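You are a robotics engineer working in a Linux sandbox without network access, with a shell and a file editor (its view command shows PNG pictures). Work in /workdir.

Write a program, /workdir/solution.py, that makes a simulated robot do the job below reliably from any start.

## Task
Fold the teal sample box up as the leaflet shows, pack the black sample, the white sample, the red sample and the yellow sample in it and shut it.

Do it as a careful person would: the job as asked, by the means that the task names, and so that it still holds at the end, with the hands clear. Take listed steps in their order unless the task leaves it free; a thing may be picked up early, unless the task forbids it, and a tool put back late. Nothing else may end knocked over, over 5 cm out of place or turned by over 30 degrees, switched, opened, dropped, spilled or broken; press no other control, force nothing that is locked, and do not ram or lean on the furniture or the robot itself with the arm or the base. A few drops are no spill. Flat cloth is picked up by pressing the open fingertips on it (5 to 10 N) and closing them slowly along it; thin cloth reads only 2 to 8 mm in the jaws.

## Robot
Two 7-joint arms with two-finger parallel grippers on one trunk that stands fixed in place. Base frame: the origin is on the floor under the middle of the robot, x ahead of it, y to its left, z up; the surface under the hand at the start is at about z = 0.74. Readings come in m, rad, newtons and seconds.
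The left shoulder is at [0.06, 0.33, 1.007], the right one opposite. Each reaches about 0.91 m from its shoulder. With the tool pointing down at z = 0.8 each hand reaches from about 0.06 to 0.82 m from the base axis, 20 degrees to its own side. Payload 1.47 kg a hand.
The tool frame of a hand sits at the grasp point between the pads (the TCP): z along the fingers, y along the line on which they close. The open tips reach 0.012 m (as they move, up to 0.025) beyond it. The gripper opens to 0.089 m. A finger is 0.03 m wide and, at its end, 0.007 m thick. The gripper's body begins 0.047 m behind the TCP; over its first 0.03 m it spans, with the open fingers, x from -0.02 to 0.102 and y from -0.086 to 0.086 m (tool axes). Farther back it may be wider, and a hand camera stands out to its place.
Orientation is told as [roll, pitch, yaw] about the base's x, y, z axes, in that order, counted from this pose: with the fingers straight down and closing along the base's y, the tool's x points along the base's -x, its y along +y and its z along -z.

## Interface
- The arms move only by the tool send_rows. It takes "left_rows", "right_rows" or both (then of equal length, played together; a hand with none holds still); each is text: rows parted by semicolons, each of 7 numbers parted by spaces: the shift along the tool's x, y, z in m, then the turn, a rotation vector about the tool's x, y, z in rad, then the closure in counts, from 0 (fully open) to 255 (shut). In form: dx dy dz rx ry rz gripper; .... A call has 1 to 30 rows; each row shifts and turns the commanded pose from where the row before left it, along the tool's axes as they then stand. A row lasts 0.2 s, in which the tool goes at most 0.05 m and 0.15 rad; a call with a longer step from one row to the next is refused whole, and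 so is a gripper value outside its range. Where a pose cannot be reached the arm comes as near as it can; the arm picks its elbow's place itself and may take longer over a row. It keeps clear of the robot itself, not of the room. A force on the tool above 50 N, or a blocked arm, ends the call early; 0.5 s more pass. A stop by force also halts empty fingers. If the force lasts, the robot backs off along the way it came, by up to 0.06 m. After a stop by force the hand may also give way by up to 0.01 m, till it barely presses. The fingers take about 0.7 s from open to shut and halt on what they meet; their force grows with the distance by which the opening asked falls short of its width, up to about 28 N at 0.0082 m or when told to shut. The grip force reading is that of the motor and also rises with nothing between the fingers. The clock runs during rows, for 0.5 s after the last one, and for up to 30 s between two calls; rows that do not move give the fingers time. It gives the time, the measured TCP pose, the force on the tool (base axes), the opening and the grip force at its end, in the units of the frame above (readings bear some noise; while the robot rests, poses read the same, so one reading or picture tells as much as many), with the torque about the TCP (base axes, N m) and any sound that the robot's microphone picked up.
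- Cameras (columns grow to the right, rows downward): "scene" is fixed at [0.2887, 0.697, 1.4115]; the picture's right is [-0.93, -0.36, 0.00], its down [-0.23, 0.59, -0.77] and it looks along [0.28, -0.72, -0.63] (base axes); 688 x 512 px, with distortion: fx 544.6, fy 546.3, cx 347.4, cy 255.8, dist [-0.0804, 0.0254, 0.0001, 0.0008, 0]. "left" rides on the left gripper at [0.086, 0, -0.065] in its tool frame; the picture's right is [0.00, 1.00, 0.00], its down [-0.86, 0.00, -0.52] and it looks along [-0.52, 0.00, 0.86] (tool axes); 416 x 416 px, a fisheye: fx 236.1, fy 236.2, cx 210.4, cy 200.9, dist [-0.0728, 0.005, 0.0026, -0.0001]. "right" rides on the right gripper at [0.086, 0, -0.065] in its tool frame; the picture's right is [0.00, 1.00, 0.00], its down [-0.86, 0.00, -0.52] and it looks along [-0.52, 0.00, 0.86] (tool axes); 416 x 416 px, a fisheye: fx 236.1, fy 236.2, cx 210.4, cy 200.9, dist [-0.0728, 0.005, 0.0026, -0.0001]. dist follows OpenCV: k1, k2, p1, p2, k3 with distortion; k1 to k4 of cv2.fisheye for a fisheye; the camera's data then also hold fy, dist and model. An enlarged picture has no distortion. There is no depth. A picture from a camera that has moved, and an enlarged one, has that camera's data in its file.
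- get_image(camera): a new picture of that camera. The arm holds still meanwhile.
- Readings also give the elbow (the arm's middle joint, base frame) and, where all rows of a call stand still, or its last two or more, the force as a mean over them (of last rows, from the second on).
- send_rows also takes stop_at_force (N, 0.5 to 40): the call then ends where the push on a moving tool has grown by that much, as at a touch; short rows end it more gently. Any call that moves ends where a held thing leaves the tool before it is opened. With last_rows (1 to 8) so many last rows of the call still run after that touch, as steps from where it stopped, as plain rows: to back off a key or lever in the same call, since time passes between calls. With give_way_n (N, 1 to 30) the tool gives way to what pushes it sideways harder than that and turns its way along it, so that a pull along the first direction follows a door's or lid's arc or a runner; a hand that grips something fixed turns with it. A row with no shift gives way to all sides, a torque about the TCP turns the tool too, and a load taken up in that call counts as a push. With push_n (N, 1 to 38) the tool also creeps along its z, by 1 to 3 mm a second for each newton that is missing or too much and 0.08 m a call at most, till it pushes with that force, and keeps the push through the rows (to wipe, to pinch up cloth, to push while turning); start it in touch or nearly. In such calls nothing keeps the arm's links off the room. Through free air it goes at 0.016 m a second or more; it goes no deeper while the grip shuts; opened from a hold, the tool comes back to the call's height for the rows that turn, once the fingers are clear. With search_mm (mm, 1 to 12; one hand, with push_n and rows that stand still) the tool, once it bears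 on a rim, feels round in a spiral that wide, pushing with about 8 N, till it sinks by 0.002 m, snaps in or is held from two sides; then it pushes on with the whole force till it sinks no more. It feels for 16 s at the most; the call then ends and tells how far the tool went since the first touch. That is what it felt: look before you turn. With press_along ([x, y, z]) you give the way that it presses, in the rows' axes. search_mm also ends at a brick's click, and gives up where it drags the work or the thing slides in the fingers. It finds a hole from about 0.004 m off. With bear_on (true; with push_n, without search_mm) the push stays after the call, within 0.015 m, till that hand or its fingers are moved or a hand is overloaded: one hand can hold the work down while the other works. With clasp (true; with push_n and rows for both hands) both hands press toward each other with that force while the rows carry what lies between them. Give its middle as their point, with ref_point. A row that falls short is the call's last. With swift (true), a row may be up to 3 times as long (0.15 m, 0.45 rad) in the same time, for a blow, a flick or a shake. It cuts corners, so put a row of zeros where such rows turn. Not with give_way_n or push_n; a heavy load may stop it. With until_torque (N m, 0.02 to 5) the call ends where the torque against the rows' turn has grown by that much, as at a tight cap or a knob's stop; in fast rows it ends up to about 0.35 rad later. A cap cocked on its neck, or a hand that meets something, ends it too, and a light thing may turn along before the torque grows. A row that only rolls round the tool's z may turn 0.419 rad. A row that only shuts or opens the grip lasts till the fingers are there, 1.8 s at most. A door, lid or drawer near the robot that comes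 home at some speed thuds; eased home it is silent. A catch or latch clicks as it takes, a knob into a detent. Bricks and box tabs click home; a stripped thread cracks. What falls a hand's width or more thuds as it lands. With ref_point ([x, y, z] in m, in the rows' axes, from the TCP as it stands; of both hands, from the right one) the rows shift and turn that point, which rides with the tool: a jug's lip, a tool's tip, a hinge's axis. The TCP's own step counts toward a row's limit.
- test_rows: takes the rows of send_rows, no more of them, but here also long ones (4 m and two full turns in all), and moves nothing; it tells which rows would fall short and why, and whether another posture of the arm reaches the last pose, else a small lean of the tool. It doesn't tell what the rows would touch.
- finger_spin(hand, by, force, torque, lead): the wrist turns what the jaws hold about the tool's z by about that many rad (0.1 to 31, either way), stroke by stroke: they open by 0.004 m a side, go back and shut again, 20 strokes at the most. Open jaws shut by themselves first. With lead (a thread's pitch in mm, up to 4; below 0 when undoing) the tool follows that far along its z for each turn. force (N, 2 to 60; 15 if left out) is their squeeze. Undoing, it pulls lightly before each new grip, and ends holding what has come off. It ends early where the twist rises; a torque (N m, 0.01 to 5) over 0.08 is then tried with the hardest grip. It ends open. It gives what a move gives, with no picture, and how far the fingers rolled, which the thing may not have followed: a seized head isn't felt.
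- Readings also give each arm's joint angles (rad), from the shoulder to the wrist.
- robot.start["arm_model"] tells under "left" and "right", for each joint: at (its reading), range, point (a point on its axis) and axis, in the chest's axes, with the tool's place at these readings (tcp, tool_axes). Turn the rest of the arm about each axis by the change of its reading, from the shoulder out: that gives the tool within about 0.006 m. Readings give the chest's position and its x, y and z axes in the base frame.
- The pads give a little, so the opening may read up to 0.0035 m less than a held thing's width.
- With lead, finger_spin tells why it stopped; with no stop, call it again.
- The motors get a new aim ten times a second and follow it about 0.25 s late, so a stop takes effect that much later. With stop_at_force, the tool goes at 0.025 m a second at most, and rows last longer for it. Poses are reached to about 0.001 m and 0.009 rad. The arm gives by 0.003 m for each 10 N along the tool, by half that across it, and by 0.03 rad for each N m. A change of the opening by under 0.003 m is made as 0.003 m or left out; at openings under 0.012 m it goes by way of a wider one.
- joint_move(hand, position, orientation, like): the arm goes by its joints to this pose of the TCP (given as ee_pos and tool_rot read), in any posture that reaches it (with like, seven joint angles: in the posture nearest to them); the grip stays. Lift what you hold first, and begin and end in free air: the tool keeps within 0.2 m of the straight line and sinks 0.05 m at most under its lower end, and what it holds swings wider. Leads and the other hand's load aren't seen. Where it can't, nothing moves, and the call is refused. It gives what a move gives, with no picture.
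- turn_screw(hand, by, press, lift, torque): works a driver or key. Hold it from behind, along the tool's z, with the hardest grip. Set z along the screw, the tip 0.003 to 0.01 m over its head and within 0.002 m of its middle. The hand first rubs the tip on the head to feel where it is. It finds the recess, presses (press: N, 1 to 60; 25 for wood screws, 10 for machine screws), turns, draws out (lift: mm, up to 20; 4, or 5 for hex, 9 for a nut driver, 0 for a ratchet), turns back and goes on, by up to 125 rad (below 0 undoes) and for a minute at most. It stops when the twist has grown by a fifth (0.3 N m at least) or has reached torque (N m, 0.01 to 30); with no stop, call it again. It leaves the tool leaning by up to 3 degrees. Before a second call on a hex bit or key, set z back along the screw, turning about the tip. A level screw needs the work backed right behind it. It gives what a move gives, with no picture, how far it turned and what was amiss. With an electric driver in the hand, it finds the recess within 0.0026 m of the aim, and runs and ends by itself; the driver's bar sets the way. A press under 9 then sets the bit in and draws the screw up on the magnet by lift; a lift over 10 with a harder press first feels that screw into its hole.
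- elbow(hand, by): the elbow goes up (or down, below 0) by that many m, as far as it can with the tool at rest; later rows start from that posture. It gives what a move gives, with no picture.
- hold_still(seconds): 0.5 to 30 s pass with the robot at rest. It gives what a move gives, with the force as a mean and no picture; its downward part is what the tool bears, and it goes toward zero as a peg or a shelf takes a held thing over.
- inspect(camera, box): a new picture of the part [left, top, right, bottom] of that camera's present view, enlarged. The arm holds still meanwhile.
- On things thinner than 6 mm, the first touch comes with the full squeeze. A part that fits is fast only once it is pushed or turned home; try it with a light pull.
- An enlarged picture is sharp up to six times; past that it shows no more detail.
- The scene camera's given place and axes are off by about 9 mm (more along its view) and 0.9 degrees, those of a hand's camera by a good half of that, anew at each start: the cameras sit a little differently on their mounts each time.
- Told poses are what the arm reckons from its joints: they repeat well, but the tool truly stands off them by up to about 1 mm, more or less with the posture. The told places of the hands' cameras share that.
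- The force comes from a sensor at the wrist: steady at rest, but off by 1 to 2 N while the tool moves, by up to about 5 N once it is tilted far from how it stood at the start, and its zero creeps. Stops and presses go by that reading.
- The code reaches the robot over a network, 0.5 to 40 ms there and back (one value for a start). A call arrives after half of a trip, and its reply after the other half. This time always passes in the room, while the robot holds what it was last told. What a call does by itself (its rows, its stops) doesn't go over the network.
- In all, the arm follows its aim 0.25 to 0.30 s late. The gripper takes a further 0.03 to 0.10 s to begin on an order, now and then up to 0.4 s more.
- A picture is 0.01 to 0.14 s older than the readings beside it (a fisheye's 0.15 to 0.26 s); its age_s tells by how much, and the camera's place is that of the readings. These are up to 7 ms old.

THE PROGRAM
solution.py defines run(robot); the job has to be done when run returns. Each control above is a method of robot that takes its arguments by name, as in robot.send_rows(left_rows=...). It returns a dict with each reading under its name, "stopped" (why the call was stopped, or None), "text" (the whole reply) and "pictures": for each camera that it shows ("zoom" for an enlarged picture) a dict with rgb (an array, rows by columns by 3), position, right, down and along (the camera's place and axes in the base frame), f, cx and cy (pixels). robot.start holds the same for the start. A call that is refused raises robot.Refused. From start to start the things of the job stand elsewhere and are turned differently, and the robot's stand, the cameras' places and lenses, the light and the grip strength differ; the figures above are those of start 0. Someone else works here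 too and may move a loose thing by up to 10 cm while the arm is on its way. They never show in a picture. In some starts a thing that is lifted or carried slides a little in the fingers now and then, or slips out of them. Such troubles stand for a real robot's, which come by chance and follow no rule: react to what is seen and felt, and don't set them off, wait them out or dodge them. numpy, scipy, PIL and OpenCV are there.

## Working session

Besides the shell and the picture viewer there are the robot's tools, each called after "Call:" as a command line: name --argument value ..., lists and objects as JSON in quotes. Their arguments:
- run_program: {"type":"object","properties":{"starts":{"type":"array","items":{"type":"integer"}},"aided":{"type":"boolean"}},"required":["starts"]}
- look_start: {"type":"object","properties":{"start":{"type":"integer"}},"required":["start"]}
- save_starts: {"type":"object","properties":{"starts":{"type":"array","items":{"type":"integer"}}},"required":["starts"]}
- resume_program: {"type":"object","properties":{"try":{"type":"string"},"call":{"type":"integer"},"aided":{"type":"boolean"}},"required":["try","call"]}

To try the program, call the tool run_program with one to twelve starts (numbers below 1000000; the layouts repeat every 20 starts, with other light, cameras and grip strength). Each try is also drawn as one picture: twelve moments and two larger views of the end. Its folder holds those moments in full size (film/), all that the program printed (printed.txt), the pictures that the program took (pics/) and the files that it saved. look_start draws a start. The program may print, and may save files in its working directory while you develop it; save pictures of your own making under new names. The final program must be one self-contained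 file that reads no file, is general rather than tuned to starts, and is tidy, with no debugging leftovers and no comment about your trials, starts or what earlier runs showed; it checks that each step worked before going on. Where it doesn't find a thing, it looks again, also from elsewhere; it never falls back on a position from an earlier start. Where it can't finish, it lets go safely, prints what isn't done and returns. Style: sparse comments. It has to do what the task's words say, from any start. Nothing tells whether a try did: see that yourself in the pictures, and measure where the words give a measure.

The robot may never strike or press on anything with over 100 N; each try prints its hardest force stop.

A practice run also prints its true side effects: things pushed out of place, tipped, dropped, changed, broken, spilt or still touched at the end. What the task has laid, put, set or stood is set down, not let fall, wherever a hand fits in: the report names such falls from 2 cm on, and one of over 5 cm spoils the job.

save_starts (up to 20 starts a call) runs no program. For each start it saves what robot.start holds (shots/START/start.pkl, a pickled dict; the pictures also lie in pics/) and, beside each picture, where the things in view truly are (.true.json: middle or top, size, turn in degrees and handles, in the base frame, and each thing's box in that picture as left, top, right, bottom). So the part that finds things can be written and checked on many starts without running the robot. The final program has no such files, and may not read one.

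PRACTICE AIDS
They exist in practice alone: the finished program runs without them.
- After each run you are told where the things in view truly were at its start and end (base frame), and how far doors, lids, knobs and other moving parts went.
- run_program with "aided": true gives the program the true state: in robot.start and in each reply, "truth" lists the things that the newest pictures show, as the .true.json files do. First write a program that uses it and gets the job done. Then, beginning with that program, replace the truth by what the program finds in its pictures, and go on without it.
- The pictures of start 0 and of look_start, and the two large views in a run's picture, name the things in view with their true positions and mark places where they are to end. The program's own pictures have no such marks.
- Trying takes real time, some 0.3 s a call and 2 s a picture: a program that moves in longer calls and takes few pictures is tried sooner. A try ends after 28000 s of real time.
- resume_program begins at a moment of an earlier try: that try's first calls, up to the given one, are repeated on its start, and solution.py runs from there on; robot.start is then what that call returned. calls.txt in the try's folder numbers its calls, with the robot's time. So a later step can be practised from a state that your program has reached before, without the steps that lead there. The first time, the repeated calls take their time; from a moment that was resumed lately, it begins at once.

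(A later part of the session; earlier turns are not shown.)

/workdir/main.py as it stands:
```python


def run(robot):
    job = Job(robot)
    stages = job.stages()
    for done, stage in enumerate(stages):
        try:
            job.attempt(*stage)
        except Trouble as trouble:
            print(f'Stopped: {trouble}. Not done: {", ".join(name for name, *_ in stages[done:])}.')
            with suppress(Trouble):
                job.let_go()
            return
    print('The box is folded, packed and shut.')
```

```bash
cd /workdir; ls; wc -l core.py card.py sight.py job.py main.py solution.py; cmp solution.py final_v3.py && echo same; cat core.py
```

```text
cam.py
card.py
core.py
data.py
dev.py
devtruth.py
dry.py
e1.py
e10.py
e11.py
e12.py
e13.py
e14.py
e15.py
e16.py
e17.py
e18.py
e19.py
e2.py
e20.py
e3.py
e4.py
e5.py
e6.py
e7.py
e8.py
e9.py
ed.py
edges.json
elb.py
elb2.py
ends.py
final_v1.py
final_v2.py
final_v3.py
flt.py
geo.py
ik.py
job.py
lib0.py
lib1.py
lint.py
main.py
mk.py
mont.py
ov.py
pics
prim.py
probe.py
probe0.py
probe1.py
runs
shots
sight.py
solution.py
start0
sv.py
t1.py
t10.py
t11.py
t12.py
t13.py
t14.py
t15.py
t16.py
t17.py
t18.py
t19.py
t2.py
t20.py
t21.py
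t22.py
t23.py
t24.py
t25.py
t3.py
t4.py
t5.py
t6.py
t7.py
t8.py
t9.py
tr.py
v
vt.py
x1.py
x2.py
x3.py
x4.py
   282 core.py
   105 card.py
   329 sight.py
   767 job.py
    14 main.py
  1478 solution.py
  2975 total
same
"""Fold a roll-end mailer box, pack four samples in it and shut it. Lengths are in mm, angles in degrees."""
from collections import namedtuple
from contextlib import suppress
from functools import partial

import cv2
import numpy as np
from scipy.spatial.transform import Rotation

X, Y, UP = np.eye(3)
TABLE = 740.0
DOWN = np.diag([-1.0, 1.0, -1.0])
SIDE = {'left': 1, 'right': -1}
OTHER = {'left': 'right', 'right': 'left'}
OPEN = 88.0


class Trouble(Exception):
    pass


def V(*a):
    return np.array(a, float)


def sin(a):
    return np.sin(np.radians(a))


def cos(a):
    return np.cos(np.radians(a))


def heading(v):
    return np.degrees(np.arctan2(v[1], v[0]))


def wrap(a, period=360):
    return (a + period / 2) % period - period / 2


def rot(axis, a):
    return Rotation.from_rotvec(np.asarray(axis, float) * np.radians(a)).as_matrix()


def rz(a):
    return rot(UP, a)


def lean(toward, a):
    return rot(np.cross(UP, toward), a)


def camera_toward(d):
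    return rz(heading(-d))


def overhang(opening):
    """How far the fingertips reach beyond the TCP."""
    return np.sqrt(55.0 ** 2 - (opening / 2 - 9.0) ** 2) - 30.04


class Pose(namedtuple('Pose', 'p R opening')):
    def moved(self, d):
        return self._replace(p=self.p + d)

    def turned(self, about, R):
        return Pose(about + R @ (self.p - about), R @ self.R, self.opening)

    def opened(self, opening):
        return self._replace(opening=opening)

    def above(self, height):
        return self.moved(UP * max(0, TABLE + height + overhang(self.opening) - self.p[2]))


class Frame:
    """A frame on the table, mirrored where the lid lies to the robot's right."""

    def __init__(self, origin, R):
        self.origin, self.R = np.asarray(origin, float), R
        self.mirror = 1 if np.linalg.det(R) > 0 else -1
        self.yaw = heading(R[:, 0])

    @staticmethod
    def flat(x, y, yaw=0.0, mirror=1):
        return Frame((x, y, TABLE), rz(yaw) @ np.diag([1.0, mirror, 1.0]))

    def world(self, q):
        return self.origin + np.asarray(q, float) @ self.R.T

    def local(self, p):
        return (np.asarray(p, float) - self.origin) @ self.R

    def moved(self, d):
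        return Frame(self.origin + d, self.R)

    def turned(self, about, R):
        return Frame(about + R @ (self.origin - about), R @ self.R)

    def tip(self, q, Q, opening=0.0, finger=None):
        """Pose with the fingertips' middle at q, or else the pad's end of the finger that lies toward `finger`."""
        T = Q @ DOWN
        q = np.asarray(q, float) - T[:, 2] * overhang(opening)
        if finger is not None:
            q = q - np.sign(T[:, 1] @ finger) * T[:, 1] * opening / 2
        return Pose(self.world(q), self.R @ T @ np.diag([1.0, self.mirror, 1.0]), opening)


def shoulder(hand):
    return V(60, 330 * SIDE[hand], 1007)


def spare_reach(hand, pose):
    d = pose.p - 269 * pose.R[:, 2] - shoulder(hand)
    along = d @ pose.R[:, 2]
    return 649 - np.hypot(along, np.sqrt(d @ d - along ** 2) - 76)


def within_reach(hand, pose):
    """The pose, drawn toward the shoulder as far as the arm's length asks."""
    back = (shoulder(hand) - pose.p) * (1, 1, 0)
    return pose.moved(back / np.linalg.norm(back) * 1.4 * max(0, 15 - spare_reach(hand, pose)))


def roomy(hand, pose):
    """The pose, leant away from the shoulder about the fingertips where the elbow could not bend enough for it."""
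    wrist = pose.p - 269 * pose.R[:, 2] - shoulder(hand)
    lack = 226 - np.linalg.norm(wrist)
    if lack < 1:
        return pose
    axis = np.cross(wrist, pose.R[:, 2])
    return pose.turned(pose.p + pose.R[:, 2] * overhang(pose.opening), rot(axis / np.linalg.norm(axis), 0.2 * lack))


def attitude(hand, pose, wrist=0.0):
    """Lean (a rotation vector) and yaw of a pose; the yaw is the one nearest to this angle of the last joint."""
    tilt = np.cross(UP, -pose.R[:, 2])
    size = np.linalg.norm(tilt)
    tilt = tilt / max(size, 1e-9) * np.degrees(np.arctan2(size, -pose.R[2, 2]))
    middle = heading(pose.p - shoulder(hand)) + SIDE[hand] * (172 + wrist)
    return np.r_[tilt, middle + wrap(heading((rot(tilt, -1) @ pose.R @ DOWN)[:, 0]) - middle)]


class Arms:
    """Moves the hands through absolute poses."""

    def __init__(self, robot):
        self.robot = robot
        self.now = dict(robot.start)
        self.aim = {h: self.pose(h) for h in SIDE}
        self.clicks = 0

    def call(self, name, **arguments):
        try:
            reply = getattr(self.robot, name)(**arguments)
        except self.robot.Refused as error:
            raise Trouble(f'a call was refused: {error}')
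        self.now.update(reply)
        self.clicks += reply['text'].count('click')
        return reply

    def pose(self, hand):
        R = Rotation.from_euler('xyz', self.now[hand + '_tool_rot']).as_matrix() @ DOWN
        return Pose(V(*self.now[hand + '_ee_pos']) * 1000, R, min(max(self.now[hand + '_grip_width'] * 1000, 0), OPEN))

    def force(self, hand):
        return V(*self.now[hand + '_ft_force'])

    def wait(self, seconds):
        self.call('hold_still', seconds=seconds)

    def path(self, hand, poses, step, turn):
        last = self.aim[hand]
        before = attitude(hand, last, np.degrees(self.now[hand + '_joint angles'][6]))
        path = []
        for pose in map(partial(roomy, hand), poses):
            after = attitude(hand, pose)
            change = after - before
            swing = np.linalg.norm(change[:3]) + abs(change[3])
            rows = int(np.ceil(max(np.linalg.norm(pose.p - last.p) / step, swing / turn, 1e-6)))
            for f in np.arange(1, rows + 1) / rows:
                a = before + f * change
                path.append(Pose(last.p + f * (pose.p - last.p), rot(a[:3], 1) @ rz(a[3]) @ DOWN,
                                 last.opening + f * (pose.opening - last.opening)))
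            last, before = pose, after
        return path

    def rows(self, hand, path):
        rows = []
        for a, b in zip([self.aim[hand]] + path, path):
            step = np.r_[a.R.T @ (b.p - a.p) / 1000, Rotation.from_matrix(a.R.T @ b.R).as_rotvec()]
            closure = int(np.clip(round((88.9 - b.opening) / 0.351), 0, 255)) if b.opening > 0.5 else 255
            rows.append(' '.join(f'{v:.6f}' for v in step) + f' {closure}')
        return '; '.join(rows)

    def go(self, hand, *poses, step=40.0, turn=7.5, touch=None, carrying=False):
        """Go through the poses; with `touch`, stop at that force and tell whether something was met."""
        path = self.path(hand, poses, step, turn)
        options = {'stop_at_force': touch} if touch else {}
        while path:
            part = path[:30]
            reply = self.call('send_rows', **{hand + '_rows': self.rows(hand, part)}, **options)
            stopped = reply['stopped']
            if not stopped and 'out of reach' not in reply['text']:
                self.aim[hand], path = part[-1], path[30:]
                continue
            row = min(int(stopped.split()[3]), len(part)) if stopped and stopped.split()[3].isdigit() else 1
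            self.aim[hand] = self.pose(hand).opened(part[row - 1].opening)
            if not stopped:
                raise Trouble(f'the {hand} hand cannot reach a pose')
            other, wanted = OTHER[hand], self.aim[OTHER[hand]]
            self.aim[other] = self.pose(other).opened(wanted.opening)
            if 'as much as was asked' not in stopped and 'left the tool' not in stopped:
                raise Trouble(stopped)
            # A stop sets both hands' aims to where they stand; a hand that held the card has to press again.
            if np.linalg.norm(wanted.p - self.aim[other].p) > 2.5:
                self.go(other, wanted, step=2)
            if 'as much as was asked' in stopped:
                return True
            if carrying:
                raise Trouble('a sample slipped out of the fingers')
            path = self.path(hand, path[row - 1:], step * 1.1, turn * 1.1)
        return False

    def shift(self, hand, d, **options):
        return self.go(hand, self.aim[hand].moved(d), **options)

    def grip(self, hand, opening):
        self.go(hand, self.aim[hand].opened(opening))

    def feel(self, hand, pose, step=5.0, limit=6):
        """Go slowly to a pose whose way has to be free."""
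        if self.go(hand, pose, step=step, touch=limit) and np.linalg.norm(self.pose(hand).p - pose.p) > 3:
            raise Trouble(f'the {hand} hand met something on its way')

    def travel(self, hand, *poses, height, swing=80):
        way = [self.aim[hand].above(height)] + [pose.above(height) for pose in poses]
        self.go(hand, *way, poses[-1])
        if np.linalg.norm(self.pose(hand).p - self.aim[hand].p) > 4:
            self.aim[hand] = self.pose(hand).opened(poses[-1].opening)
            self.go(hand, poses[-1])
        self.unwind(hand, swing)

    def unwind(self, hand, limit):
        """Where the elbow has swung out beyond the limit, take the upright posture again, well above the work."""
        pose, joints = self.aim[hand], np.degrees(self.now[hand + '_joint angles'])
        bearing = SIDE[hand] * heading(pose.p - shoulder(hand))
        if max(abs(joints[0] + bearing), abs(joints[2])) > limit:
            like = np.radians([-bearing, -10, 0, joints[3], 0, 60, SIDE[hand] * attitude(hand, pose)[3] - 180 - bearing])
            self.go(hand, within_reach(hand, pose.above(220)))
            with suppress(Trouble):
                self.call('joint_move', hand=hand, position=self.now[hand + '_ee_pos'], orientation=self.now[hand + '_tool_rot'], like=like.tolist())
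                self.aim[hand] = self.pose(hand).opened(pose.opening)
            self.go(hand, pose)

    def settle(self, hand, pose):
        """Make up for the arm's giving way under load."""
        for _ in range(2):
            self.shift(hand, np.clip(pose.p - self.pose(hand).p, -4, 4), step=2)

    def press(self, hand, pose, newtons):
        self.feel(hand, pose.moved(12 * UP))
        self.wait(0.5)
        zero = self.force(hand)[2]
        if not self.go(hand, pose.moved(-6 * UP), step=1.5, touch=3):
            raise Trouble(f'the {hand} hand found nothing to press on')
        self.keep_pressing(hand, zero + newtons)
        return zero

    def keep_pressing(self, hand, reading):
        for _ in range(5):
            missing = reading - self.force(hand)[2]
            if abs(missing) < 1.5:
                break
            self.shift(hand, -UP * np.clip(missing / 3.3, -3, 3), step=1.5)

    def rub(self, hand, pose, reading):
        """Move over the table to a pose in short steps, keeping the downward push."""
        for part in self.path(hand, [pose], 8, 2):
            height = self.aim[hand].p[2] - np.clip((reading - self.force(hand)[2]) / 4, -3, 3)
            self.go(hand, part._replace(p=V(*part.p[:2], height)), step=5)
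```

```bash
cd /workdir; cat job.py | head -520
```

```text
SLOTS = {'black': (36.5, 33), 'white': (-36.5, 33), 'red': (36.5, -25), 'yellow': (-36.5, -25)}
ROLLED = [name for name in CREASES if name.endswith(('side', 'front ear', 'front wall', 'wall top', 'inner wall'))]
INSET = 28.0
STAND_X = 168.0
CLEAR_X = 375.0
GRIP = 51.0


def U(a):
    """The direction at this angle from the box's y, seen from its side."""
    return V(0, cos(a), sin(a))


def W(a):
    """The same, counted from the box's -y."""
    return V(0, -cos(a), sin(a))


def pusher(frame, hinge, e, length, a, tilt=20.0, low=10.0, bite=3.0, camera=-1):
    """Shut fingers, leaning toward e, whose narrow side holds at angle a a panel that lay along e."""
    along, out = cos(a) * e + sin(a) * UP, sin(a) * e - cos(a) * UP
    back, side = sin(tilt) * e + cos(tilt) * UP, cos(tilt) * e - sin(tilt) * UP
    if a < 90 - tilt:
        bite *= min(1, (90 - tilt - a) / 30) if bite > 0 else 1
        corner = hinge + (length - bite) * along + 1.5 * out - (low - 3) * back + 3 * side
    else:
        corner = hinge + (length - low + 3) * along + 4.5 * out
    tip = corner + 12 * side - 3 * back
    # Close to the robot the hand also leans away from it, as far as its knuckles clear the table.
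    away = np.clip(0.33 * (268 - frame.world(hinge)[0]), 0, np.clip(1.6 * (tip[2] + 50 * cos(tilt) - 11), 0, 18))
    return frame.tip(tip, rot(np.cross(back, X), away) @ lean(e, tilt) @ camera_toward(camera * e))


def steps(*states, size=6.0):
    """States between the given ones, at most `size` apart."""
    states = np.array(states, float)
    out = [states[0]]
    for a, b in zip(states, states[1:]):
        out += list(np.linspace(a, b, int(np.ceil(np.max(np.abs(b - a)) / size + 1e-9)) + 1)[1:])
    return out


class Job:
    """One hand holds the card down at the table's edge while the other folds; near and far are as the robot sees them."""

    def __init__(self, robot):
        self.arms = Arms(robot)
        self.eyes = Eyes(self.arms)
        self.angles = dict.fromkeys(CREASES, 0.0)
        self.locked = []
        self.lid_held = False
        self.box = self.table = self.holder = self.carried = None
        self.unloaded = 0.0
        self.station = -60.0
        self.follows = 0.6
        self.samples = {}
        self.lid_hand, self.front_hand = 'left', 'right'

    def outward(self, hand):
        return Y if hand == self.lid_hand else -Y

    def look(self, hand, *free, shift=8.0):
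        """Find the card anew, with these creases at any angle; failing that, more widely and from higher up."""
        start, state = self.arms.aim[hand], None
        if self.locked and not self.lid_held:
            free += ('back wall',)
        for away in (0, 70, 130):
            if away:
                self.arms.go(hand, within_reach(hand, start.moved(away * UP)))
            view = self.eyes.view(hand)
            loose = [name for name in CREASES if name in free or away and self.angles[name] > 15 and name not in self.locked]
            for reach in sorted({shift, 110}):
                state = state or self.eyes.fit(view, state_of(self.box, self.angles), loose, reach)
            if state:
                self.box, self.angles = frame_of(state), {name: state[name] for name in CREASES}
                return away and self.arms.go(hand, start)
        raise Trouble('the box is not to be seen')

    def till(self, name, least, tries=3):
        """Repeat a step till this crease stands at the angle."""
        for _ in range(tries):
            if self.angles[name] >= least:
                return
            yield
        if self.angles[name] < least:
            raise Trouble(f'the {name} does not stay folded')

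    def hover(self, hand, x, y, camera, height=125.0, opening=0.0):
        pose = self.box.tip((x, y, height), camera_toward(camera), opening)
        way = [pose]
        if self.arms.aim[hand].R[:, 0] @ pose.R[:, 0] < 0.7:
            aside = self.box.R @ self.outward(hand) * 90
            way = [self.arms.aim[hand].moved(aside), pose.moved(aside), pose]
        self.arms.travel(hand, *way, height=min(height, 125))

    def park(self, hand):
        pose = Frame.flat(self.table.origin[0] + 40, 400 * SIDE[hand]).tip((0, 0, 260), camera_toward(Y * SIDE[hand]), OPEN)
        self.arms.travel(hand, pose, height=260, swing=20)

    def hold(self, hand, x, y, tilt, opening=0.0, camera=None, newtons=22):
        """Press the card on the table at this spot, unless the hand is there already."""
        e = self.outward(hand)
        pose = self.box.tip((x, y, 3), lean(e, tilt) @ camera_toward(e if camera is None else camera), opening)
        now = self.arms.aim[hand]
        if self.holder == hand and np.linalg.norm((now.p - pose.p)[:2]) < 17 and np.abs(now.R - pose.R).max() < 0.1:
            return self.arms.keep_pressing(hand, self.unloaded + newtons)
        self.release()
        self.arms.travel(hand, pose.moved(35 * UP).above(70), height=90)
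        self.arms.go(hand, pose.moved(60 * UP))
        self.holder, self.lid_held = hand, y > 125
        if self.lid_held:
            self.angles.update({'back wall': 0, 'lid': 1})
        self.unloaded = self.arms.press(hand, pose, newtons)

    def hold_base(self, x=0.0):
        if self.angles['inner wall'] > 80:
            self.hold(self.front_hand, x, -30, 20)
        else:
            self.hold(self.lid_hand, x, 40, 30)

    def release(self):
        hand, self.holder, self.lid_held = self.holder, None, False
        if hand:
            self.arms.shift(hand, 20 * UP, step=5)

    def inset(self, y):
        return self.table.local(self.box.world((0, y, 0)))[0]

    def tipping_inset(self, width):
        """How far from the table's edge the middle line lies when a near panel this wide is to dip past the robot's stand."""
        return max(INSET, STAND_X + width - self.table.origin[0])

    def line_up(self, looker, y, inset=INSET, along=None, within=5):
        """Slide the card till its middle line at y lies this far from the table's edge, and the base at `along`."""
        for _ in range(10):
            off = V(inset - self.inset(y), 0 if along is None else along - self.table.local(self.box.origin)[1], 0)
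            if abs(off[0]) < within and abs(off[1]) < 15:
                return
            self.hold_base(12 if off[0] < -12 else 0)
            d = self.table.R @ off * min(1, 45 / np.linalg.norm(off))
            self.arms.keep_pressing(self.holder, self.unloaded + 14)
            self.arms.rub(self.holder, self.arms.aim[self.holder].moved(d), self.unloaded + 14)
            self.box = self.box.moved(0.7 * d)
            self.look(looker, shift=35)
        raise Trouble('the card does not slide on the table')

    def clear_of_robot(self, looker, y, width, along, slack=22):
        """Leave room for the hand between the robot and a near panel, which still has to overhang the edge."""
        inset = min(CLEAR_X - self.table.origin[0], width - 23)
        if inset - self.inset(y) > slack:
            self.bring(inset, along)
        if self.inset(y) > width - 16:
            self.hover(looker, 0, y + 100 * self.outward(looker)[1], self.outward(looker))
            self.line_up(looker, y, inset)

    def off_table(self, pose):
        """The pose of shut fingers, drawn back a little where they would meet the table."""
        tips = self.table.local([pose.p + pose.R @ (x, y, overhang(0)) for x in (-13, 13) for y in (-7, 7)])
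        depth = max([0, *-tips[tips[:, 0] > -4, 2]])
        if depth > 11:
            raise Trouble('the card does not overhang the table far enough')
        return pose.moved(-pose.R[:, 2] * depth)

    def overviews(self):
        """A growing set of pictures of each half of the table."""
        views = {hand: [] for hand in SIDE}
        for y in (400, 280, 500):
            for x in (470, 630):
                for hand, side in SIDE.items():
                    self.arms.travel(hand, Pose(V(x, y * side, TABLE + 340), camera_toward(Y * side) @ DOWN, OPEN), height=280)
                for hand in SIDE:
                    views[hand].append(self.eyes.view(hand))
            yield views

    def spot_samples(self, views):
        """The likeliest spot of each colour and whether it is sure; spots on the card or the leaflet count less."""
        spots = [spot._replace(strength=spot.strength * (1 - 2 * spot.teal)) for hand, side in SIDE.items() for spot in
                 self.eyes.spot_samples(views[hand], self.table, np.arange(220, 980, 3.0), np.arange(-450, 450, 3.0) + 320 * side)]
        best = {spot.colour: spot for spot in sorted(spots, key=lambda spot: spot.strength) if spot.colour}
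        return {name: Frame(spot.point, np.eye(3)) for name, spot in best.items()}, {name for name in best if best[name].strength > SURE[name]}

    def lay_table(self, edge):
        self.table = Frame.flat(*edge.origin[:2], edge.yaw, self.box.mirror)

    def survey(self):
        self.box = self.table = None
        for views in self.overviews():
            both = views['left'] + views['right']
            self.box = self.box or self.eyes.find_blank(both)
            if self.box:
                self.table = self.table or self.eyes.find_edge(both, np.arange(200, self.box.origin[0], 2.5), np.arange(-10, 10.1, 1))
            self.samples, sure = self.spot_samples(views) if self.table else ({}, ())
            if len(sure) == len(SLOTS):
                break
        if len(self.samples) < len(SLOTS):
            raise Trouble('the blank, the table edge or a sample is not to be found')
        self.lay_table(self.table)
        self.lid_hand, self.front_hand = ('left', 'right')[::self.box.mirror]
        return both

    def workplace(self):
        """A place along the table's edge where card and hands keep clear of the samples' boards."""
        spots = self.table.local([sample.origin for sample in self.samples.values()])[:, :2]
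        more = max(0, CLEAR_X - 80 - self.table.origin[0])
        used = np.float32([(0, -190), (120, -190), (175, -135), (205, -45), (205, 250), (120, 315), (0, 315)]) + np.float32((more, 0))

        def cost(y):
            gap = min(-cv2.pointPolygonTest(used, (float(p[0]), float(p[1] - y)), True) for p in spots)
            return abs(y + 60) - 10 * min(gap, 100)
        return min(np.arange(-130.0, 11, 5), key=cost)

    def drag(self, middle, inset, along, within, skew):
        """Lay the card along the table's edge under two fingertips; it turns with them only while it slides."""
        hand = 'left' if self.box.world(middle)[1] > 0 else 'right'
        self.release()
        self.park(OTHER[hand])
        twist = yaw = 0
        for _ in range(10):
            self.arms.travel(hand, within_reach(hand, self.box.tip(middle + 230 * UP, camera_toward(X), OPEN)), height=150)
            self.look(hand, shift=40)
            if abs(twist) > 3:
                self.follows = np.clip((self.follows + 2 * (self.box.yaw - yaw) / twist) / 3, 0.25, 1)
            start, yaw, turn = self.box.world(middle), self.box.yaw, self.table.yaw - self.box.yaw
            off = V(inset + np.clip(4 * abs(turn) - 60, 0, 100), along, 0) + middle - self.table.local(start)
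            if abs(off[0]) < within and abs(off[1]) < 14 and abs(turn) < skew:
                return hand
            move, twist = self.table.R @ (off + np.clip(0.3 * off, -6, 6)), np.clip(turn / self.follows + np.clip(turn, -1.5, 1.5), -55, 55)
            pose = self.box.tip(middle + 3 * UP, camera_toward(X), OPEN)
            self.arms.go(hand, pose.moved(25 * UP))
            self.arms.press(hand, pose, 13)
            legs = 2 + int(abs(twist) / 9)
            sway = self.box.R @ Y * min(4 * abs(twist), 25)
            way = [self.arms.aim[hand].turned(start, rz(twist * k / legs)).moved(move * k / legs + sway * (-1) ** k * (k < legs))
                   for k in range(1, legs + 1)]
            self.arms.go(hand, *way, way[-1].moved(15 * UP), step=12, turn=3)
            self.box = self.box.turned(start, rz(twist * self.follows)).moved(0.75 * move)
        raise Trouble('the card does not follow the fingers')

    def bring(self, inset, along):
        """Drag the half-folded box by its base, unless it lies about right."""
        off = self.table.local(self.box.origin)[:2] - (inset, along)
        if abs(self.table.yaw - self.box.yaw) > 3.5 or abs(off[0]) > 22 or abs(off[1]) > 40:
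            self.park(self.drag(np.clip(30 - self.inset(0), 0, 40) * X, inset, along, 6, 2.2))

    def calibrate(self, first):
        """Learn from the flat blank how the cameras sit on the hands."""
        views = []
        for hand in (first, OTHER[first]):
            for x, y, height, camera in ((20, 130, 200, Y), (0, 50, 260, X), (20, -30, 170, -Y))[::int(self.outward(hand)[1])]:
                self.arms.travel(hand, self.box.tip((x, y, height), camera_toward(camera), OPEN), height=150)
                views.append(self.eyes.view(hand))
            self.park(hand)
        self.box = self.eyes.calibrate(views, self.box, self.angles)
        return views

    def set_up(self):
        views = self.survey()
        self.station = self.workplace()
        views += self.calibrate(self.drag(55 * Y, self.tipping_inset(134.7), self.station, 18, 5))
        for view in views:
            view.mounted(self.eyes.mount[view.hand])
        edge = self.eyes.find_edge(views, self.table.origin[0] + np.arange(-30, 30), self.table.yaw + np.arange(-2, 2.1, 0.25))
        self.lay_table(edge or self.table)
        hand = self.drag(55 * Y, self.tipping_inset(134.7), self.station, 4.5, 1.5)
        if hand != self.lid_hand:
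            self.park(hand)

    def fold(self, hand, frame, hinge, e, length, start, top, hold=0.0, camera=-1):
        def at(a, bite=3.0):
            low = np.interp(a, (0, 20, 50, 80), (11, 16, 16, 10))
            return self.off_table(pusher(frame, hinge, e, length, a, np.interp(a, (120, 160), (20, 12)), low, bite, camera))
        first = max(0.0, min(start, 0.45 * start + 18))
        clear = at(first, -14)
        way = [at(a) for a in steps(first, top)]
        self.arms.go(hand, clear.moved(45 * UP))
        self.arms.feel(hand, clear)
        self.arms.go(hand, *way, step=5)
        if hold:
            self.arms.settle(hand, way[-1])
            self.arms.wait(hold)
        self.note(hand)
        back = [at(a) for a in steps(top, max(0.45 * (top - 20), 20), size=10)]
        self.arms.go(hand, *back, back[-1].moved(frame.R @ (8 * e + 50 * UP)), step=10)

    def seesaw(self, name, holder, worker, spot, hinge, length, along):
        """Tip the card over the table's edge, so that the fingers get under a far panel and start its fold."""
        axis, inset = np.cross(self.table.R[:, 0], UP), self.tipping_inset(hinge[0] + length)
        for _ in self.till(name, 24):
            self.bring(inset, along)
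            self.hover(worker, 110, hinge[1] + 65 * self.outward(worker)[1], -X)
            self.line_up(worker, spot, inset, within=8 if inset == INSET else 5)
            self.hold(holder, max(17 - self.inset(spot), -38), spot, 10, OPEN, newtons=30)
            self.look(worker, name, shift=12)
            level = self.arms.aim[holder]
            self.arms.go(holder, level.turned(self.table.origin, rot(axis, 8.5)), turn=1)
            self.arms.keep_pressing(holder, self.unloaded + 31)
            self.note(holder)
            self.fold(worker, self.box.turned(self.table.origin, rot(axis, 6)), hinge, X, length, self.angles[name], 80)
            self.arms.go(holder, level, turn=1)
            self.angles[name] = 35
            self.look_at_fold(worker, name, hinge)
            self.release()

    def look_at_fold(self, hand, name, hinge):
        s = np.sign(hinge[0])
        self.hover(hand, 110 * s, hinge[1] + 65 * self.outward(hand)[1], -s * X)
        ears = [name.replace('side', ear) for ear in ('front ear', 'back ear')] if name.endswith('side') and self.angles[name] > 60 else []
        self.look(hand, name, *ears, shift=12)

    def stand_up(self, name, hand, hinge, length, least, top):
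        """Overfold a side or a wing till it stays upright by itself."""
        e = X * np.sign(hinge[0])
        self.look_at_fold(hand, name, hinge)
        for _ in self.till(name, least, 4):
            self.fold(hand, self.box, hinge, e, length, self.angles[name], top, hold=12)
            self.angles[name] = least
            self.look_at_fold(hand, name, hinge)
            if self.angles[name] > 60:
                top = min(top + (least + 1 - self.angles[name]) / 0.65, 175)

    def sides(self):
        hinges = {end: V(86.3 * s, -35, 1.5) for end, s in ENDS.items()}
        self.arms.travel(self.lid_hand, self.box.tip((0, 90, 125), camera_toward(Y), OPEN), height=125)
        self.seesaw('far side', self.lid_hand, self.front_hand, 25, hinges['far'], 48.4, self.station)
        for end, top in (('far', 148), ('near', 151)):
            if end == 'near':
                self.clear_of_robot(self.front_hand, -35, 134.7, self.station)
            self.hold_base()
            self.stand_up(end + ' side', self.front_hand, hinges[end], 48.4, 86, top)

    def ears(self, hand, which):
        """The inner finger sweeps each ear round; the outer one backs the side."""
        e = self.outward(hand)
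        names = [f'{end} {which} ear' for end in ENDS]
        self.hover(hand, 0, 95 * e[1], e, opening=62)
        self.look(hand, *names, shift=12)
        for name, s in zip(names, ENDS.values()):
            def at(b, off=0.0):
                q = V(86.3 * s, 0, 20) + 73.2 * e + np.interp(b, (90, 165), (35, 45)) * (cos(b) * e - s * sin(b) * X)
                q += (1.5 + off) * (sin(b) * e + s * cos(b) * X) + 15 * e + s * np.interp(b, (0, 35, 80, 100), (12, 7, 7, 0)) * X
                opening = np.clip(87.8 - s * q[0] + np.interp(b, (100, 130), (10, 0)), 13, 62) if b > 90 else 62
                return self.box.tip(q, camera_toward(e), opening, -s * X)
            top = 156
            for _ in self.till(name, 82, 4):
                first = max(0, self.angles[name] - 25)
                clear = at(first, max(36, 18 - 60 * sin(self.angles[name])) if first == 0 else 0)
                self.arms.go(hand, clear.moved(45 * UP))
                self.arms.feel(hand, clear)
                self.arms.go(hand, *[at(b) for b in steps(first, top)], step=6)
                self.arms.wait(1.5)
                self.note(hand)
                self.arms.go(hand, *[at(b) for b in (145, 120, 100, 92)], at(92, 12), at(92, 12).moved(50 * UP), step=8)
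                self.hover(hand, 0, 95 * e[1], e, opening=62)
                self.angles[name] = 86
                self.look(hand, name, name.split()[0] + ' side')
                if self.angles[name] > 60:
                    top = min(top + (86 - self.angles[name]) / 0.6, 168)

    def front_ears(self):
        self.ears(self.front_hand, 'front')

    def front_wall(self):
        hand = self.front_hand
        for _ in self.till('front wall', 15):
            self.bring(INSET, self.station)
            self.hover(hand, 0, -150, -Y, 150)
            self.line_up(hand, -150)
            self.hold_base()
            self.fold(hand, self.box, V(-62, -76.5, 1.5), -Y, 104.8, self.angles['front wall'], 70, camera=1)
            self.hover(hand, 0, -150, -Y, 150)
            self.angles['front wall'] = 30
            self.look(hand, 'front wall')

    def wall_top(self):
        """Push the front wall upright and go on over it, which starts the crease at its top."""
        hand = self.front_hand

        def at(a, over, bite=3.0):
            angle = a + over
            bend = V(0, -76.5, 1.5) + 48 * W(a) + 6.8 * W(a + min(over * over / 90, 96)) + 24 * sin(max(angle - 160, 0)) * W(angle - 90)
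            return pusher(self.box, bend, -Y, np.interp(angle, (140, 165), (46.7, 66)), angle, low=13, bite=bite, camera=1)
        for _ in self.till('wall top', 30):
            self.clear_of_robot(hand, 0, 134.7, self.station, 60)
            self.hold_base()
            self.hover(hand, 0, -150, -Y, 150)
            start = (self.angles['front wall'] - 3, 2)
            self.arms.go(hand, at(*start, -14).moved(30 * UP))
            self.arms.feel(hand, at(*start, -14))
            self.arms.go(hand, *[at(*s) for s in steps(start, (70, 12), (90, 15), (90, 50), (89, 80), (90, 104))], step=5)
            self.note(hand)
            way = [at(*s) for s in steps((90, 104), (80, 85), (60, 65), (42, 45), size=8)]
            self.arms.go(hand, *way, way[-1].moved(self.box.R @ V(0, -10, 50)), step=8)
            self.hover(hand, 0, -130, X, 160, 62)
            self.angles.update({'front wall': 45, 'wall top': 48, 'inner wall': 2})
            self.look(hand, 'front wall', 'wall top')

    def astride(self, angle, tilt, depth):
        """One finger outside the upright front wall, the other against the inner wall, which hangs at this angle."""
        q = V(0, -76.5, 49.5) + 6.8 * W(185) + depth * W(angle) + 1.5 * W(angle - 90)
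        opening = (q[1] + 78) / cos(tilt) if tilt > 0 else (q - V(0, -78, 50)) @ U(tilt)
        return self.box.tip(q, lean(-Y, tilt) @ camera_toward(X), opening, Y)

    def pinch(self):
        """Squeeze and rock the inner wall flat against the front wall; tell whether it went home."""
        hand = self.front_hand
        self.arms.grip(hand, 0)
        for _ in range(3):
            if self.arms.pose(hand).opening > 11.5:
                self.note(hand)
                self.arms.go(hand, *[self.astride(270, tilt, 41).opened(0) for tilt in (-6, 4)], turn=2)
        home = self.arms.pose(hand).opening < 11.5
        self.arms.grip(hand, 30 if home else 55)
        self.arms.shift(hand, 70 * UP, step=10)
        return home

    def roll(self):
        """Bring the inner wall over and down between the fingers."""
        hand = self.front_hand

        def over(a, bent):
            angle = a + bent
            tilt = np.interp(angle, (195, 262), (40, 0))
            q = V(0, -76.5, 1.5) + 48 * W(a) + 6.8 * W(a + min(bent, 90)) + 35 * W(angle) + 1.5 * W(angle - 90)
            q -= U(tilt) * np.interp(angle, (125, 155), (7, 0))
            opening = (q[1] + 78) / cos(tilt) + np.interp(angle, (180, 215), (6, 0)) if angle > 180 else 62
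            return self.box.tip(q, lean(-Y, tilt) @ camera_toward(X), min(opening, 62), Y)
        for _ in self.till('front wall', 80):
            self.hold_base()
            self.hover(hand, 0, -130, X, 160, 62)
            start = (self.angles['front wall'] - 7, self.angles['wall top'] + 1)
            clear = over(*start).moved(self.box.R @ (-20 * Y))
            self.arms.go(hand, clear.moved(40 * UP))
            self.arms.feel(hand, clear)
            self.arms.go(hand, *[over(*s) for s in steps(start, (55, 58), (75, 70), (90, 85), (90, 120), size=4)], step=4)
            self.note(hand)
            self.arms.go(hand, *[self.astride(*s) for s in ((225, 15, 37), (235, 2, 40), (245, -8, 42))], step=2, turn=3)
            self.note(hand)
            for s in ((252, -7, 42), (258, -4, 42), (264, -1, 41), (270, 2, 41)):
                self.arms.go(hand, self.astride(*s), step=1.5, turn=1)
            self.note(hand)
            if self.pinch():
                self.angles.update(dict.fromkeys(ROLLED, 90.0))
                self.hover(hand, 0, -71, X)
                self.look(hand, 'front wall')
            else:
                self.hover(hand, 0, -130, X, 160, 62)
                self.look(hand, 'front wall', 'wall top', 'inner wall')
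        self.lock()

    def lock(self):
        """Press on the rolled wall till both tabs have clicked into the base."""
        hand = self.front_hand
        for x in (0, 35, -15):
            self.hover(hand, x, -72, X)
            seat = self.box.tip((x, -72, 52), camera_toward(X))
            self.arms.go(hand, seat.moved(25 * UP))
            self.arms.press(hand, seat, 20)
            self.arms.shift(hand, 30 * UP, step=10)
            self.hover(hand, 0, -71, X)
            self.look(hand, 'front wall')
            if self.angles['front wall'] < 85:
                raise Trouble('the front wall is not locked')
            if self.arms.clicks >= 2:
                self.angles.update(dict.fromkeys(ROLLED, 90.0))
                self.locked = ROLLED
                return
            around = self.astride(270, 0, 41).opened(34)
            self.arms.go(hand, around.moved(55 * UP))
            self.arms.feel(hand, around)
            self.pinch()
        raise Trouble('the tabs do not click home')

    def back_ears(self):
        self.release()
        self.hover(self.lid_hand, 0, 170, Y)
        self.hold_base()
        self.ears(self.lid_hand, 'back')

    def lid_pusher(self, x, length, wall, lid=0.0, bite=4.0, camera=1):
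        tilt = np.interp(wall, (0, 70), (45, 35))
        if lid == 0:
            return pusher(self.box, V(x, 76.5, 1.5), Y, length, wall, tilt, 14, bite, camera)
        return pusher(self.box, V(x, 76.5, 49.6), Y, length - 48.1, 90 + lid, tilt, 14, bite, camera)

    def raise_lid(self, x, length, gap, hold):
        hand = self.lid_hand

        def at(wall, lid=0.0, bite=4.0):
            return self.off_table(self.lid_pusher(x, length, wall, lid, bite, -1))
        for _ in self.till('back wall', 25):
            self.bring(INSET, self.station - 70)
            self.hover(hand, 0, 240, -Y)
            self.look(hand, 'back wall', shift=12)
            self.line_up(hand, 280)
            self.hold_base()
            start = max(self.angles['back wall'] - 1, 0)
            way = [at(*s) for s in steps((start, 0), (90, 0), (90, 20), size=4)]
            self.arms.go(hand, at(start, 0, -gap).moved(70 * UP))
            self.arms.feel(hand, at(start, 0, -gap))
            self.arms.go(hand, *way, step=10)
            self.arms.wait(hold)
            self.note(hand)
            way = [at(*s) for s in steps((90, 20), (90, 0), (40, 0), size=10)]
            self.arms.go(hand, *way, way[-1].moved(self.box.R @ V(0, 40, 30)), step=15)
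            self.angles.update({'back wall': 42, 'lid': 5})
            self.arms.travel(hand, self.box.tip((0, 200, 250), camera_toward(X)), height=250)
            self.look(hand, 'back wall')

    def back_wall(self):
        """Crease the back wall, then lay the lid down again as a backing for its wings and flap."""
        hand = self.lid_hand
        self.raise_lid(-55, 232.5, 16, 0.5)
        self.hold_base()
        self.arms.travel(hand, self.box.tip((0, 200, 250), camera_toward(X)), height=250)

        def at(a):
            return self.box.tip(V(0, 76.5, 1.5) + 175 * U(a) + (1.5 + 7 * sin(a)) * U(a + 90), camera_toward(X))
        self.arms.go(hand, at(self.angles['back wall'] + 14))
```

```bash
cd /workdir; sed -n 520,770p job.py; cat main.py
```

```text
        self.arms.go(hand, at(self.angles['back wall'] + 14))
        self.arms.go(hand, *[at(a) for a in steps(self.angles['back wall'] + 14, 5)], step=10)
        self.arms.press(hand, at(0), 8)
        self.arms.wait(10)
        self.arms.shift(hand, 50 * UP, step=10)
        self.hover(hand, 0, 260, X)
        self.angles.update({'back wall': 3, 'lid': 2})
        self.look(hand, 'back wall')

    def flap(self):
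        hand = self.lid_hand
        for _ in self.till('flap', 30):
            self.bring(INSET, self.station - 70)
            self.hover(hand, 0, 310, Y)
            self.line_up(hand, 290, within=7)
            self.hold(self.front_hand, 0, 205, 25, camera=X)
            self.look(hand, shift=12)
            self.fold(hand, self.box, V(-56, 267.7, 1.5), Y, 41.3, self.angles['flap'], 100, camera=1)
            self.hover(hand, 0, 310, Y)
            self.angles['flap'] = 48
            self.look(hand, 'flap')

    def wings(self):
        hinges = {end: V(82 * s, 230, 1.5) for end, s in ENDS.items()}
        if self.lid_held:
            self.hold(self.front_hand, 0, 160, 25, camera=X)
        self.seesaw('far wing', self.front_hand, self.lid_hand, 152, hinges['far'], 41, self.station - 70)
        for end in ('far', 'near'):
            if end == 'near':
                self.clear_of_robot(self.lid_hand, 230, 122.6, self.station - 70)
            self.hold(self.front_hand, 0, 160, 25, camera=X)
            self.stand_up(end + ' wing', self.lid_hand, hinges[end], 41, 90.5, 159)

    def open_box(self):
        self.hold_base()
        self.raise_lid(-60, 192, 45, 12)
        self.arms.travel(self.lid_hand, self.box.tip((0, 200, 250), camera_toward(X)), height=250)
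        self.line_up(self.lid_hand, 0, 118, self.station, within=12)
        self.release()
        self.park(self.lid_hand)
        self.hover(self.front_hand, 0, -20, -Y, 160)
        self.look(self.front_hand, 'back wall', shift=15)
        self.park(self.front_hand)

    def grasp_pose(self, hand, sample, height, opening):
        """Fingers across the sample's length, the camera outward, leaning to the shoulder as far as the reach needs."""
        d = sample.origin - shoulder(hand)
        camera = sample.R[:, 1] * np.sign(sample.R[:, 1] @ rz(heading(d) + SIDE[hand] * 70)[:, 0])
        for tilt in range(0, 31, 2):
            Q = lean(-rz(heading(d))[:, 0], tilt) @ camera_toward(camera)
            pose = Frame(sample.origin, np.eye(3)).tip((0, 0, 0), Q, opening)
            if spare_reach(hand, pose.moved(-pose.R[:, 2] * 110)) > 15:
                break
        return pose.moved(-pose.R[:, 2] * height)

    def search(self, name):
        """Look the whole table over for a sample that is not where it was."""
        for views in self.overviews():
            samples, sure = self.spot_samples(views)
            if name in sure:
                self.samples[name] = samples[name]
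                break
        for hand in SIDE:
            self.park(hand)

    def reach_for(self, name):
        """Come close over a sample, following it if it has been moved."""
        height, misses = 110, 0
        for attempt in range(12):
            old = self.samples[name]
            hand = 'left' if old.origin[1] > 0 else 'right'
            pose = self.grasp_pose(hand, old, height, OPEN).moved(((0, 0, 0), (-70, 0, 70), (40, 60 * SIDE[hand], 70))[misses % 3])
            far = np.linalg.norm((pose.p - self.arms.aim[hand].p)[:2]) > 130
            self.arms.travel(hand, within_reach(hand, pose), height=200 * far)
            found = self.eyes.find_sample(self.eyes.view(hand), name, self.table, old.origin)
            self.samples[name] = found or old
            if found and np.linalg.norm(found.origin - old.origin) < (15 if height < 100 else 5 * (attempt > 3)):
                return hand
            misses = 0 if found else misses + 1
            height = 40 if found and height > 100 else 110
            if misses and misses % 3 == 0:
                self.park(hand)
                self.search(name)
        raise Trouble(f'the {name} sample is not to be found')

    def take(self, name):
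        for _ in range(3):
            hand = self.reach_for(name)
            sample = self.samples[name]
            opening = 69 if np.abs(self.box.local(sample.origin)).max() < 85 else 80
            slant = np.hypot(*self.grasp_pose(hand, sample, 0, 60).R[:2, 2])
            pose = self.grasp_pose(hand, sample, 14 * slant - 14.5, 60)
            self.arms.go(hand, self.grasp_pose(hand, sample, 12, opening), step=20)
            blocked = self.arms.go(hand, pose.opened(opening), step=5, touch=6)
            if not blocked:
                self.arms.grip(hand, GRIP)
            self.note(hand)
            if not blocked and abs(self.arms.pose(hand).opening - 60) < 4:
                self.carried = name, hand, pose.opened(GRIP)
                self.arms.shift(hand, -pose.R[:, 2] * 65, step=12, carrying=True)
                return hand
            self.arms.grip(hand, opening)
            self.arms.shift(hand, -pose.R[:, 2] * 65, step=12)
        raise Trouble(f'the {name} sample cannot be gripped')

    def stow(self, hand, name):
        """Carry the sample round the lid and set it down level in its place."""
        held = self.arms.aim[hand]
        pitch = np.degrees(np.arcsin(held.R[2, 0]))

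        def at(height):
            put = self.box.tip((*SLOTS[name], 7 + height), camera_toward(-Y), 60)
            return put.turned(put.p + put.R[:, 2] * overhang(60), rot(put.R[:, 1], pitch)).opened(GRIP)
        if np.linalg.norm((held.p - self.box.origin)[:2]) > 120:
            height = 200 if hand == self.lid_hand else 130
            beside = within_reach(hand, at(height).moved(self.box.R @ ((130 - SLOTS[name][0]) * X)))
            turning = V(beside.p[0], 380 * SIDE[hand], beside.p[2])
            self.arms.go(hand, held._replace(p=turning), beside._replace(p=turning), beside, step=30, carrying=True)
        self.arms.go(hand, at(130), step=30, carrying=True)
        box = self.box
        self.look(hand, shift=20)
        if np.linalg.norm(self.box.origin - box.origin) < 7 and abs(self.box.yaw - box.yaw) < 3:
            self.box = box
        self.arms.go(hand, at(130), at(55), step=20, carrying=True)
        if not self.arms.go(hand, at(22), step=5, touch=4, carrying=True):
            self.arms.go(hand, at(-3), step=2, touch=2, carrying=True)
        self.note(hand, round(self.arms.pose(hand).p[2] - at(0).p[2], 1))
        if self.arms.pose(hand).p[2] > at(13).p[2] or self.arms.pose(hand).opening < 56:
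            raise Trouble(f'the {name} sample does not reach its place')
        self.arms.grip(hand, 66)
        self.carried = None
        self.samples[name] = Frame(self.box.world((*SLOTS[name], 21)), rz(self.box.yaw))
        self.arms.shift(hand, 60 * UP, step=10)
        self.arms.shift(hand, 70 * UP)

    def pack(self, name):
        hand = self.take(name)
        self.stow(hand, name)
        lying = self.eyes.lying_sample(self.eyes.view(hand), self.samples[name].origin)
        self.note(hand, lying and np.round(self.box.local(lying.origin)))
        if lying and self.box.local(lying.origin)[2] > 36:
            raise Trouble(f'the {name} sample does not lie flat in the box')
        self.park(hand)

    def tuck(self):
        """One hand brings the lid over; the other takes it by the flap and leads the flap and the wings inside."""
        lid_hand, hand = self.lid_hand, self.front_hand
        self.arms.travel(hand, self.box.tip((0, -190, 200), camera_toward(-Y)), height=170)

        def behind(wall, lid=0.0):
            return self.lid_pusher(-40, 192, wall, lid, 3)

        def on_flap(lid, flap, off=0.0):
            angle = 90 + lid + flap
            axis = np.interp(angle, (188, 275), (92, 120))
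            corner = V(0, 76.5, 49.6) + 143.1 * U(90 + lid) + 24 * U(angle) + (4.5 + off) * U(angle - 90)
            return self.box.tip(corner + 12 * U(axis + 90) - 3 * U(axis), lean(Y, 90 - axis) @ camera_toward(-Y))

        def backstop(off):
            return pusher(self.box, V(0, 76.5 + off, 1.5), Y, 48, 90, low=9, camera=1)
        start = self.angles['back wall'] - 4
        self.arms.travel(lid_hand, behind(start).moved(self.box.R @ (55 * Y)), height=240)
        self.arms.feel(lid_hand, behind(start))
        self.arms.go(lid_hand, *[behind(*s) for s in steps((start, 0), (90, 0), (90, 51), size=4)], step=10)
        self.note(lid_hand)
        self.arms.go(hand, on_flap(50, 48, 30))
        self.arms.go(hand, *[on_flap(*s) for s in steps((50, 48), (51, 76))], step=6)
        self.arms.go(lid_hand, behind(90, 51).moved(self.box.R @ V(0, 15, 15)), backstop(30).moved(100 * UP), backstop(30), step=20)
        self.arms.go(lid_hand, backstop(0), step=4)
        self.note(hand)
        self.arms.go(hand, *[on_flap(*s) for s in steps((51, 76), (56, 90), (62, 104), (69, 112), size=3)], step=6)
        self.note(hand)
        self.arms.go(hand, *[on_flap(*s) for s in steps((69, 112), (74, 110), (76, 106), size=2)], step=4)
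        self.note(hand)
        self.arms.go(hand, on_flap(76, 106, 8), on_flap(76, 106, 15).moved(10 * UP), step=3)
        self.arms.shift(hand, 40 * UP, step=15)

    def shut(self):
        hand = self.front_hand
        self.arms.travel(hand, self.box.tip((0, -20, 170 if self.angles['lid'] < 25 else 250), camera_toward(-Y)), height=250)
        self.look(hand, 'back wall', shift=20)
        if self.angles['lid'] < 70:
            self.tuck()
        self.arms.go(hand, self.box.tip((0, -45, 100), camera_toward(-Y)), step=15)
        self.arms.feel(hand, self.box.tip((0, -45, 52), camera_toward(-Y)), step=3, limit=8)
        self.arms.wait(5)
        self.note(hand)
        self.arms.shift(hand, 20 * UP, step=5)
        self.arms.shift(self.lid_hand, self.box.R @ V(0, 20, 0), step=10)
        self.park(self.lid_hand)
        self.hover(hand, 0, -20, -Y, 160)
        tucked = {'lid': 91, 'flap': 88, 'near wing': 95, 'far wing': 95}
        self.angles.update({'back wall': 88, **tucked})
        self.look(hand, *tucked)
        if self.angles['back wall'] + self.angles['lid'] < 174 or min(self.angles[name] for name in tucked) < 40:
            raise Trouble('the lid does not stay shut')
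        self.park(hand)

    def let_go(self):
        """Put back a sample that is still held, and take both hands out of the work."""
        if self.carried:
            (name, hand, taken), self.carried = self.carried, None
            self.arms.grip(hand, GRIP)
            if self.arms.pose(hand).opening > 56:
                self.arms.travel(hand, taken.moved(25 * UP), height=230)
                self.arms.go(hand, taken, step=2, touch=2)
            else:
                self.samples[name] = Frame(V(*self.arms.pose(hand).p[:2], SAMPLE_TOP), np.eye(3))
        for hand in sorted(SIDE, key=lambda hand: hand == self.holder):
            if self.arms.pose(hand).opening > self.arms.aim[hand].opening + 4:
                self.arms.grip(hand, min(self.arms.pose(hand).opening + 9, OPEN))
            self.arms.go(hand, within_reach(hand, self.arms.aim[hand].above(130)), step=10)
            if self.table:
                self.park(hand)
        self.holder, self.lid_held = None, False

    def recover(self, creases):
        self.let_go()
        if self.box and self.eyes.mount:
            self.arms.travel(self.front_hand, self.box.tip((0, 20, 260), camera_toward(X), OPEN), height=260)
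            self.look(self.front_hand, *[name for name in CREASES if name.endswith(creases)], shift=40)
            self.park(self.front_hand)

    def stages(self):
        """Each stage's name, its method, and the creases that it may leave at any angle."""
        return [('laying the blank at the table edge', self.set_up, ()),
                ('folding the sides', self.sides, ('side', 'ear')),
                ('folding the front ears', self.front_ears, ('front ear',)),
                ('raising the front wall', self.front_wall, ('front wall',)),
                ('creasing its top', self.wall_top, ('front wall', 'wall top')),
                ('rolling the inner wall in', self.roll, ('front wall', 'wall top', 'inner wall')),
                ('folding the back ears', self.back_ears, ('back ear',)),
                ('raising the back wall', self.back_wall, ('back wall',)),
                ('folding the flap', self.flap, ('back wall', 'flap')),
                ('folding the wings', self.wings, ('back wall', 'wing')),
                ('raising the lid', self.open_box, ('back wall',)),
                *[(f'packing the {name} sample', partial(self.pack, name), ('back wall',)) for name in SLOTS],
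                ('shutting the lid', self.shut, ('back wall', 'lid', 'flap'))]

    def attempt(self, name, stage, creases):
        for left in (2, 1, 0):
            try:
                return stage()
            except Trouble as trouble:
                if not left:
                    raise
                print(f'Trying {name} again: {trouble}.')
                self.recover(creases)


def run(robot):
    job = Job(robot)
    stages = job.stages()
    for done, stage in enumerate(stages):
        try:
            job.attempt(*stage)
        except Trouble as trouble:
            print(f'Stopped: {trouble}. Not done: {", ".join(name for name, *_ in stages[done:])}.')
            with suppress(Trouble):
                job.let_go()
            return
    print('The box is folded, packed and shut.')
```

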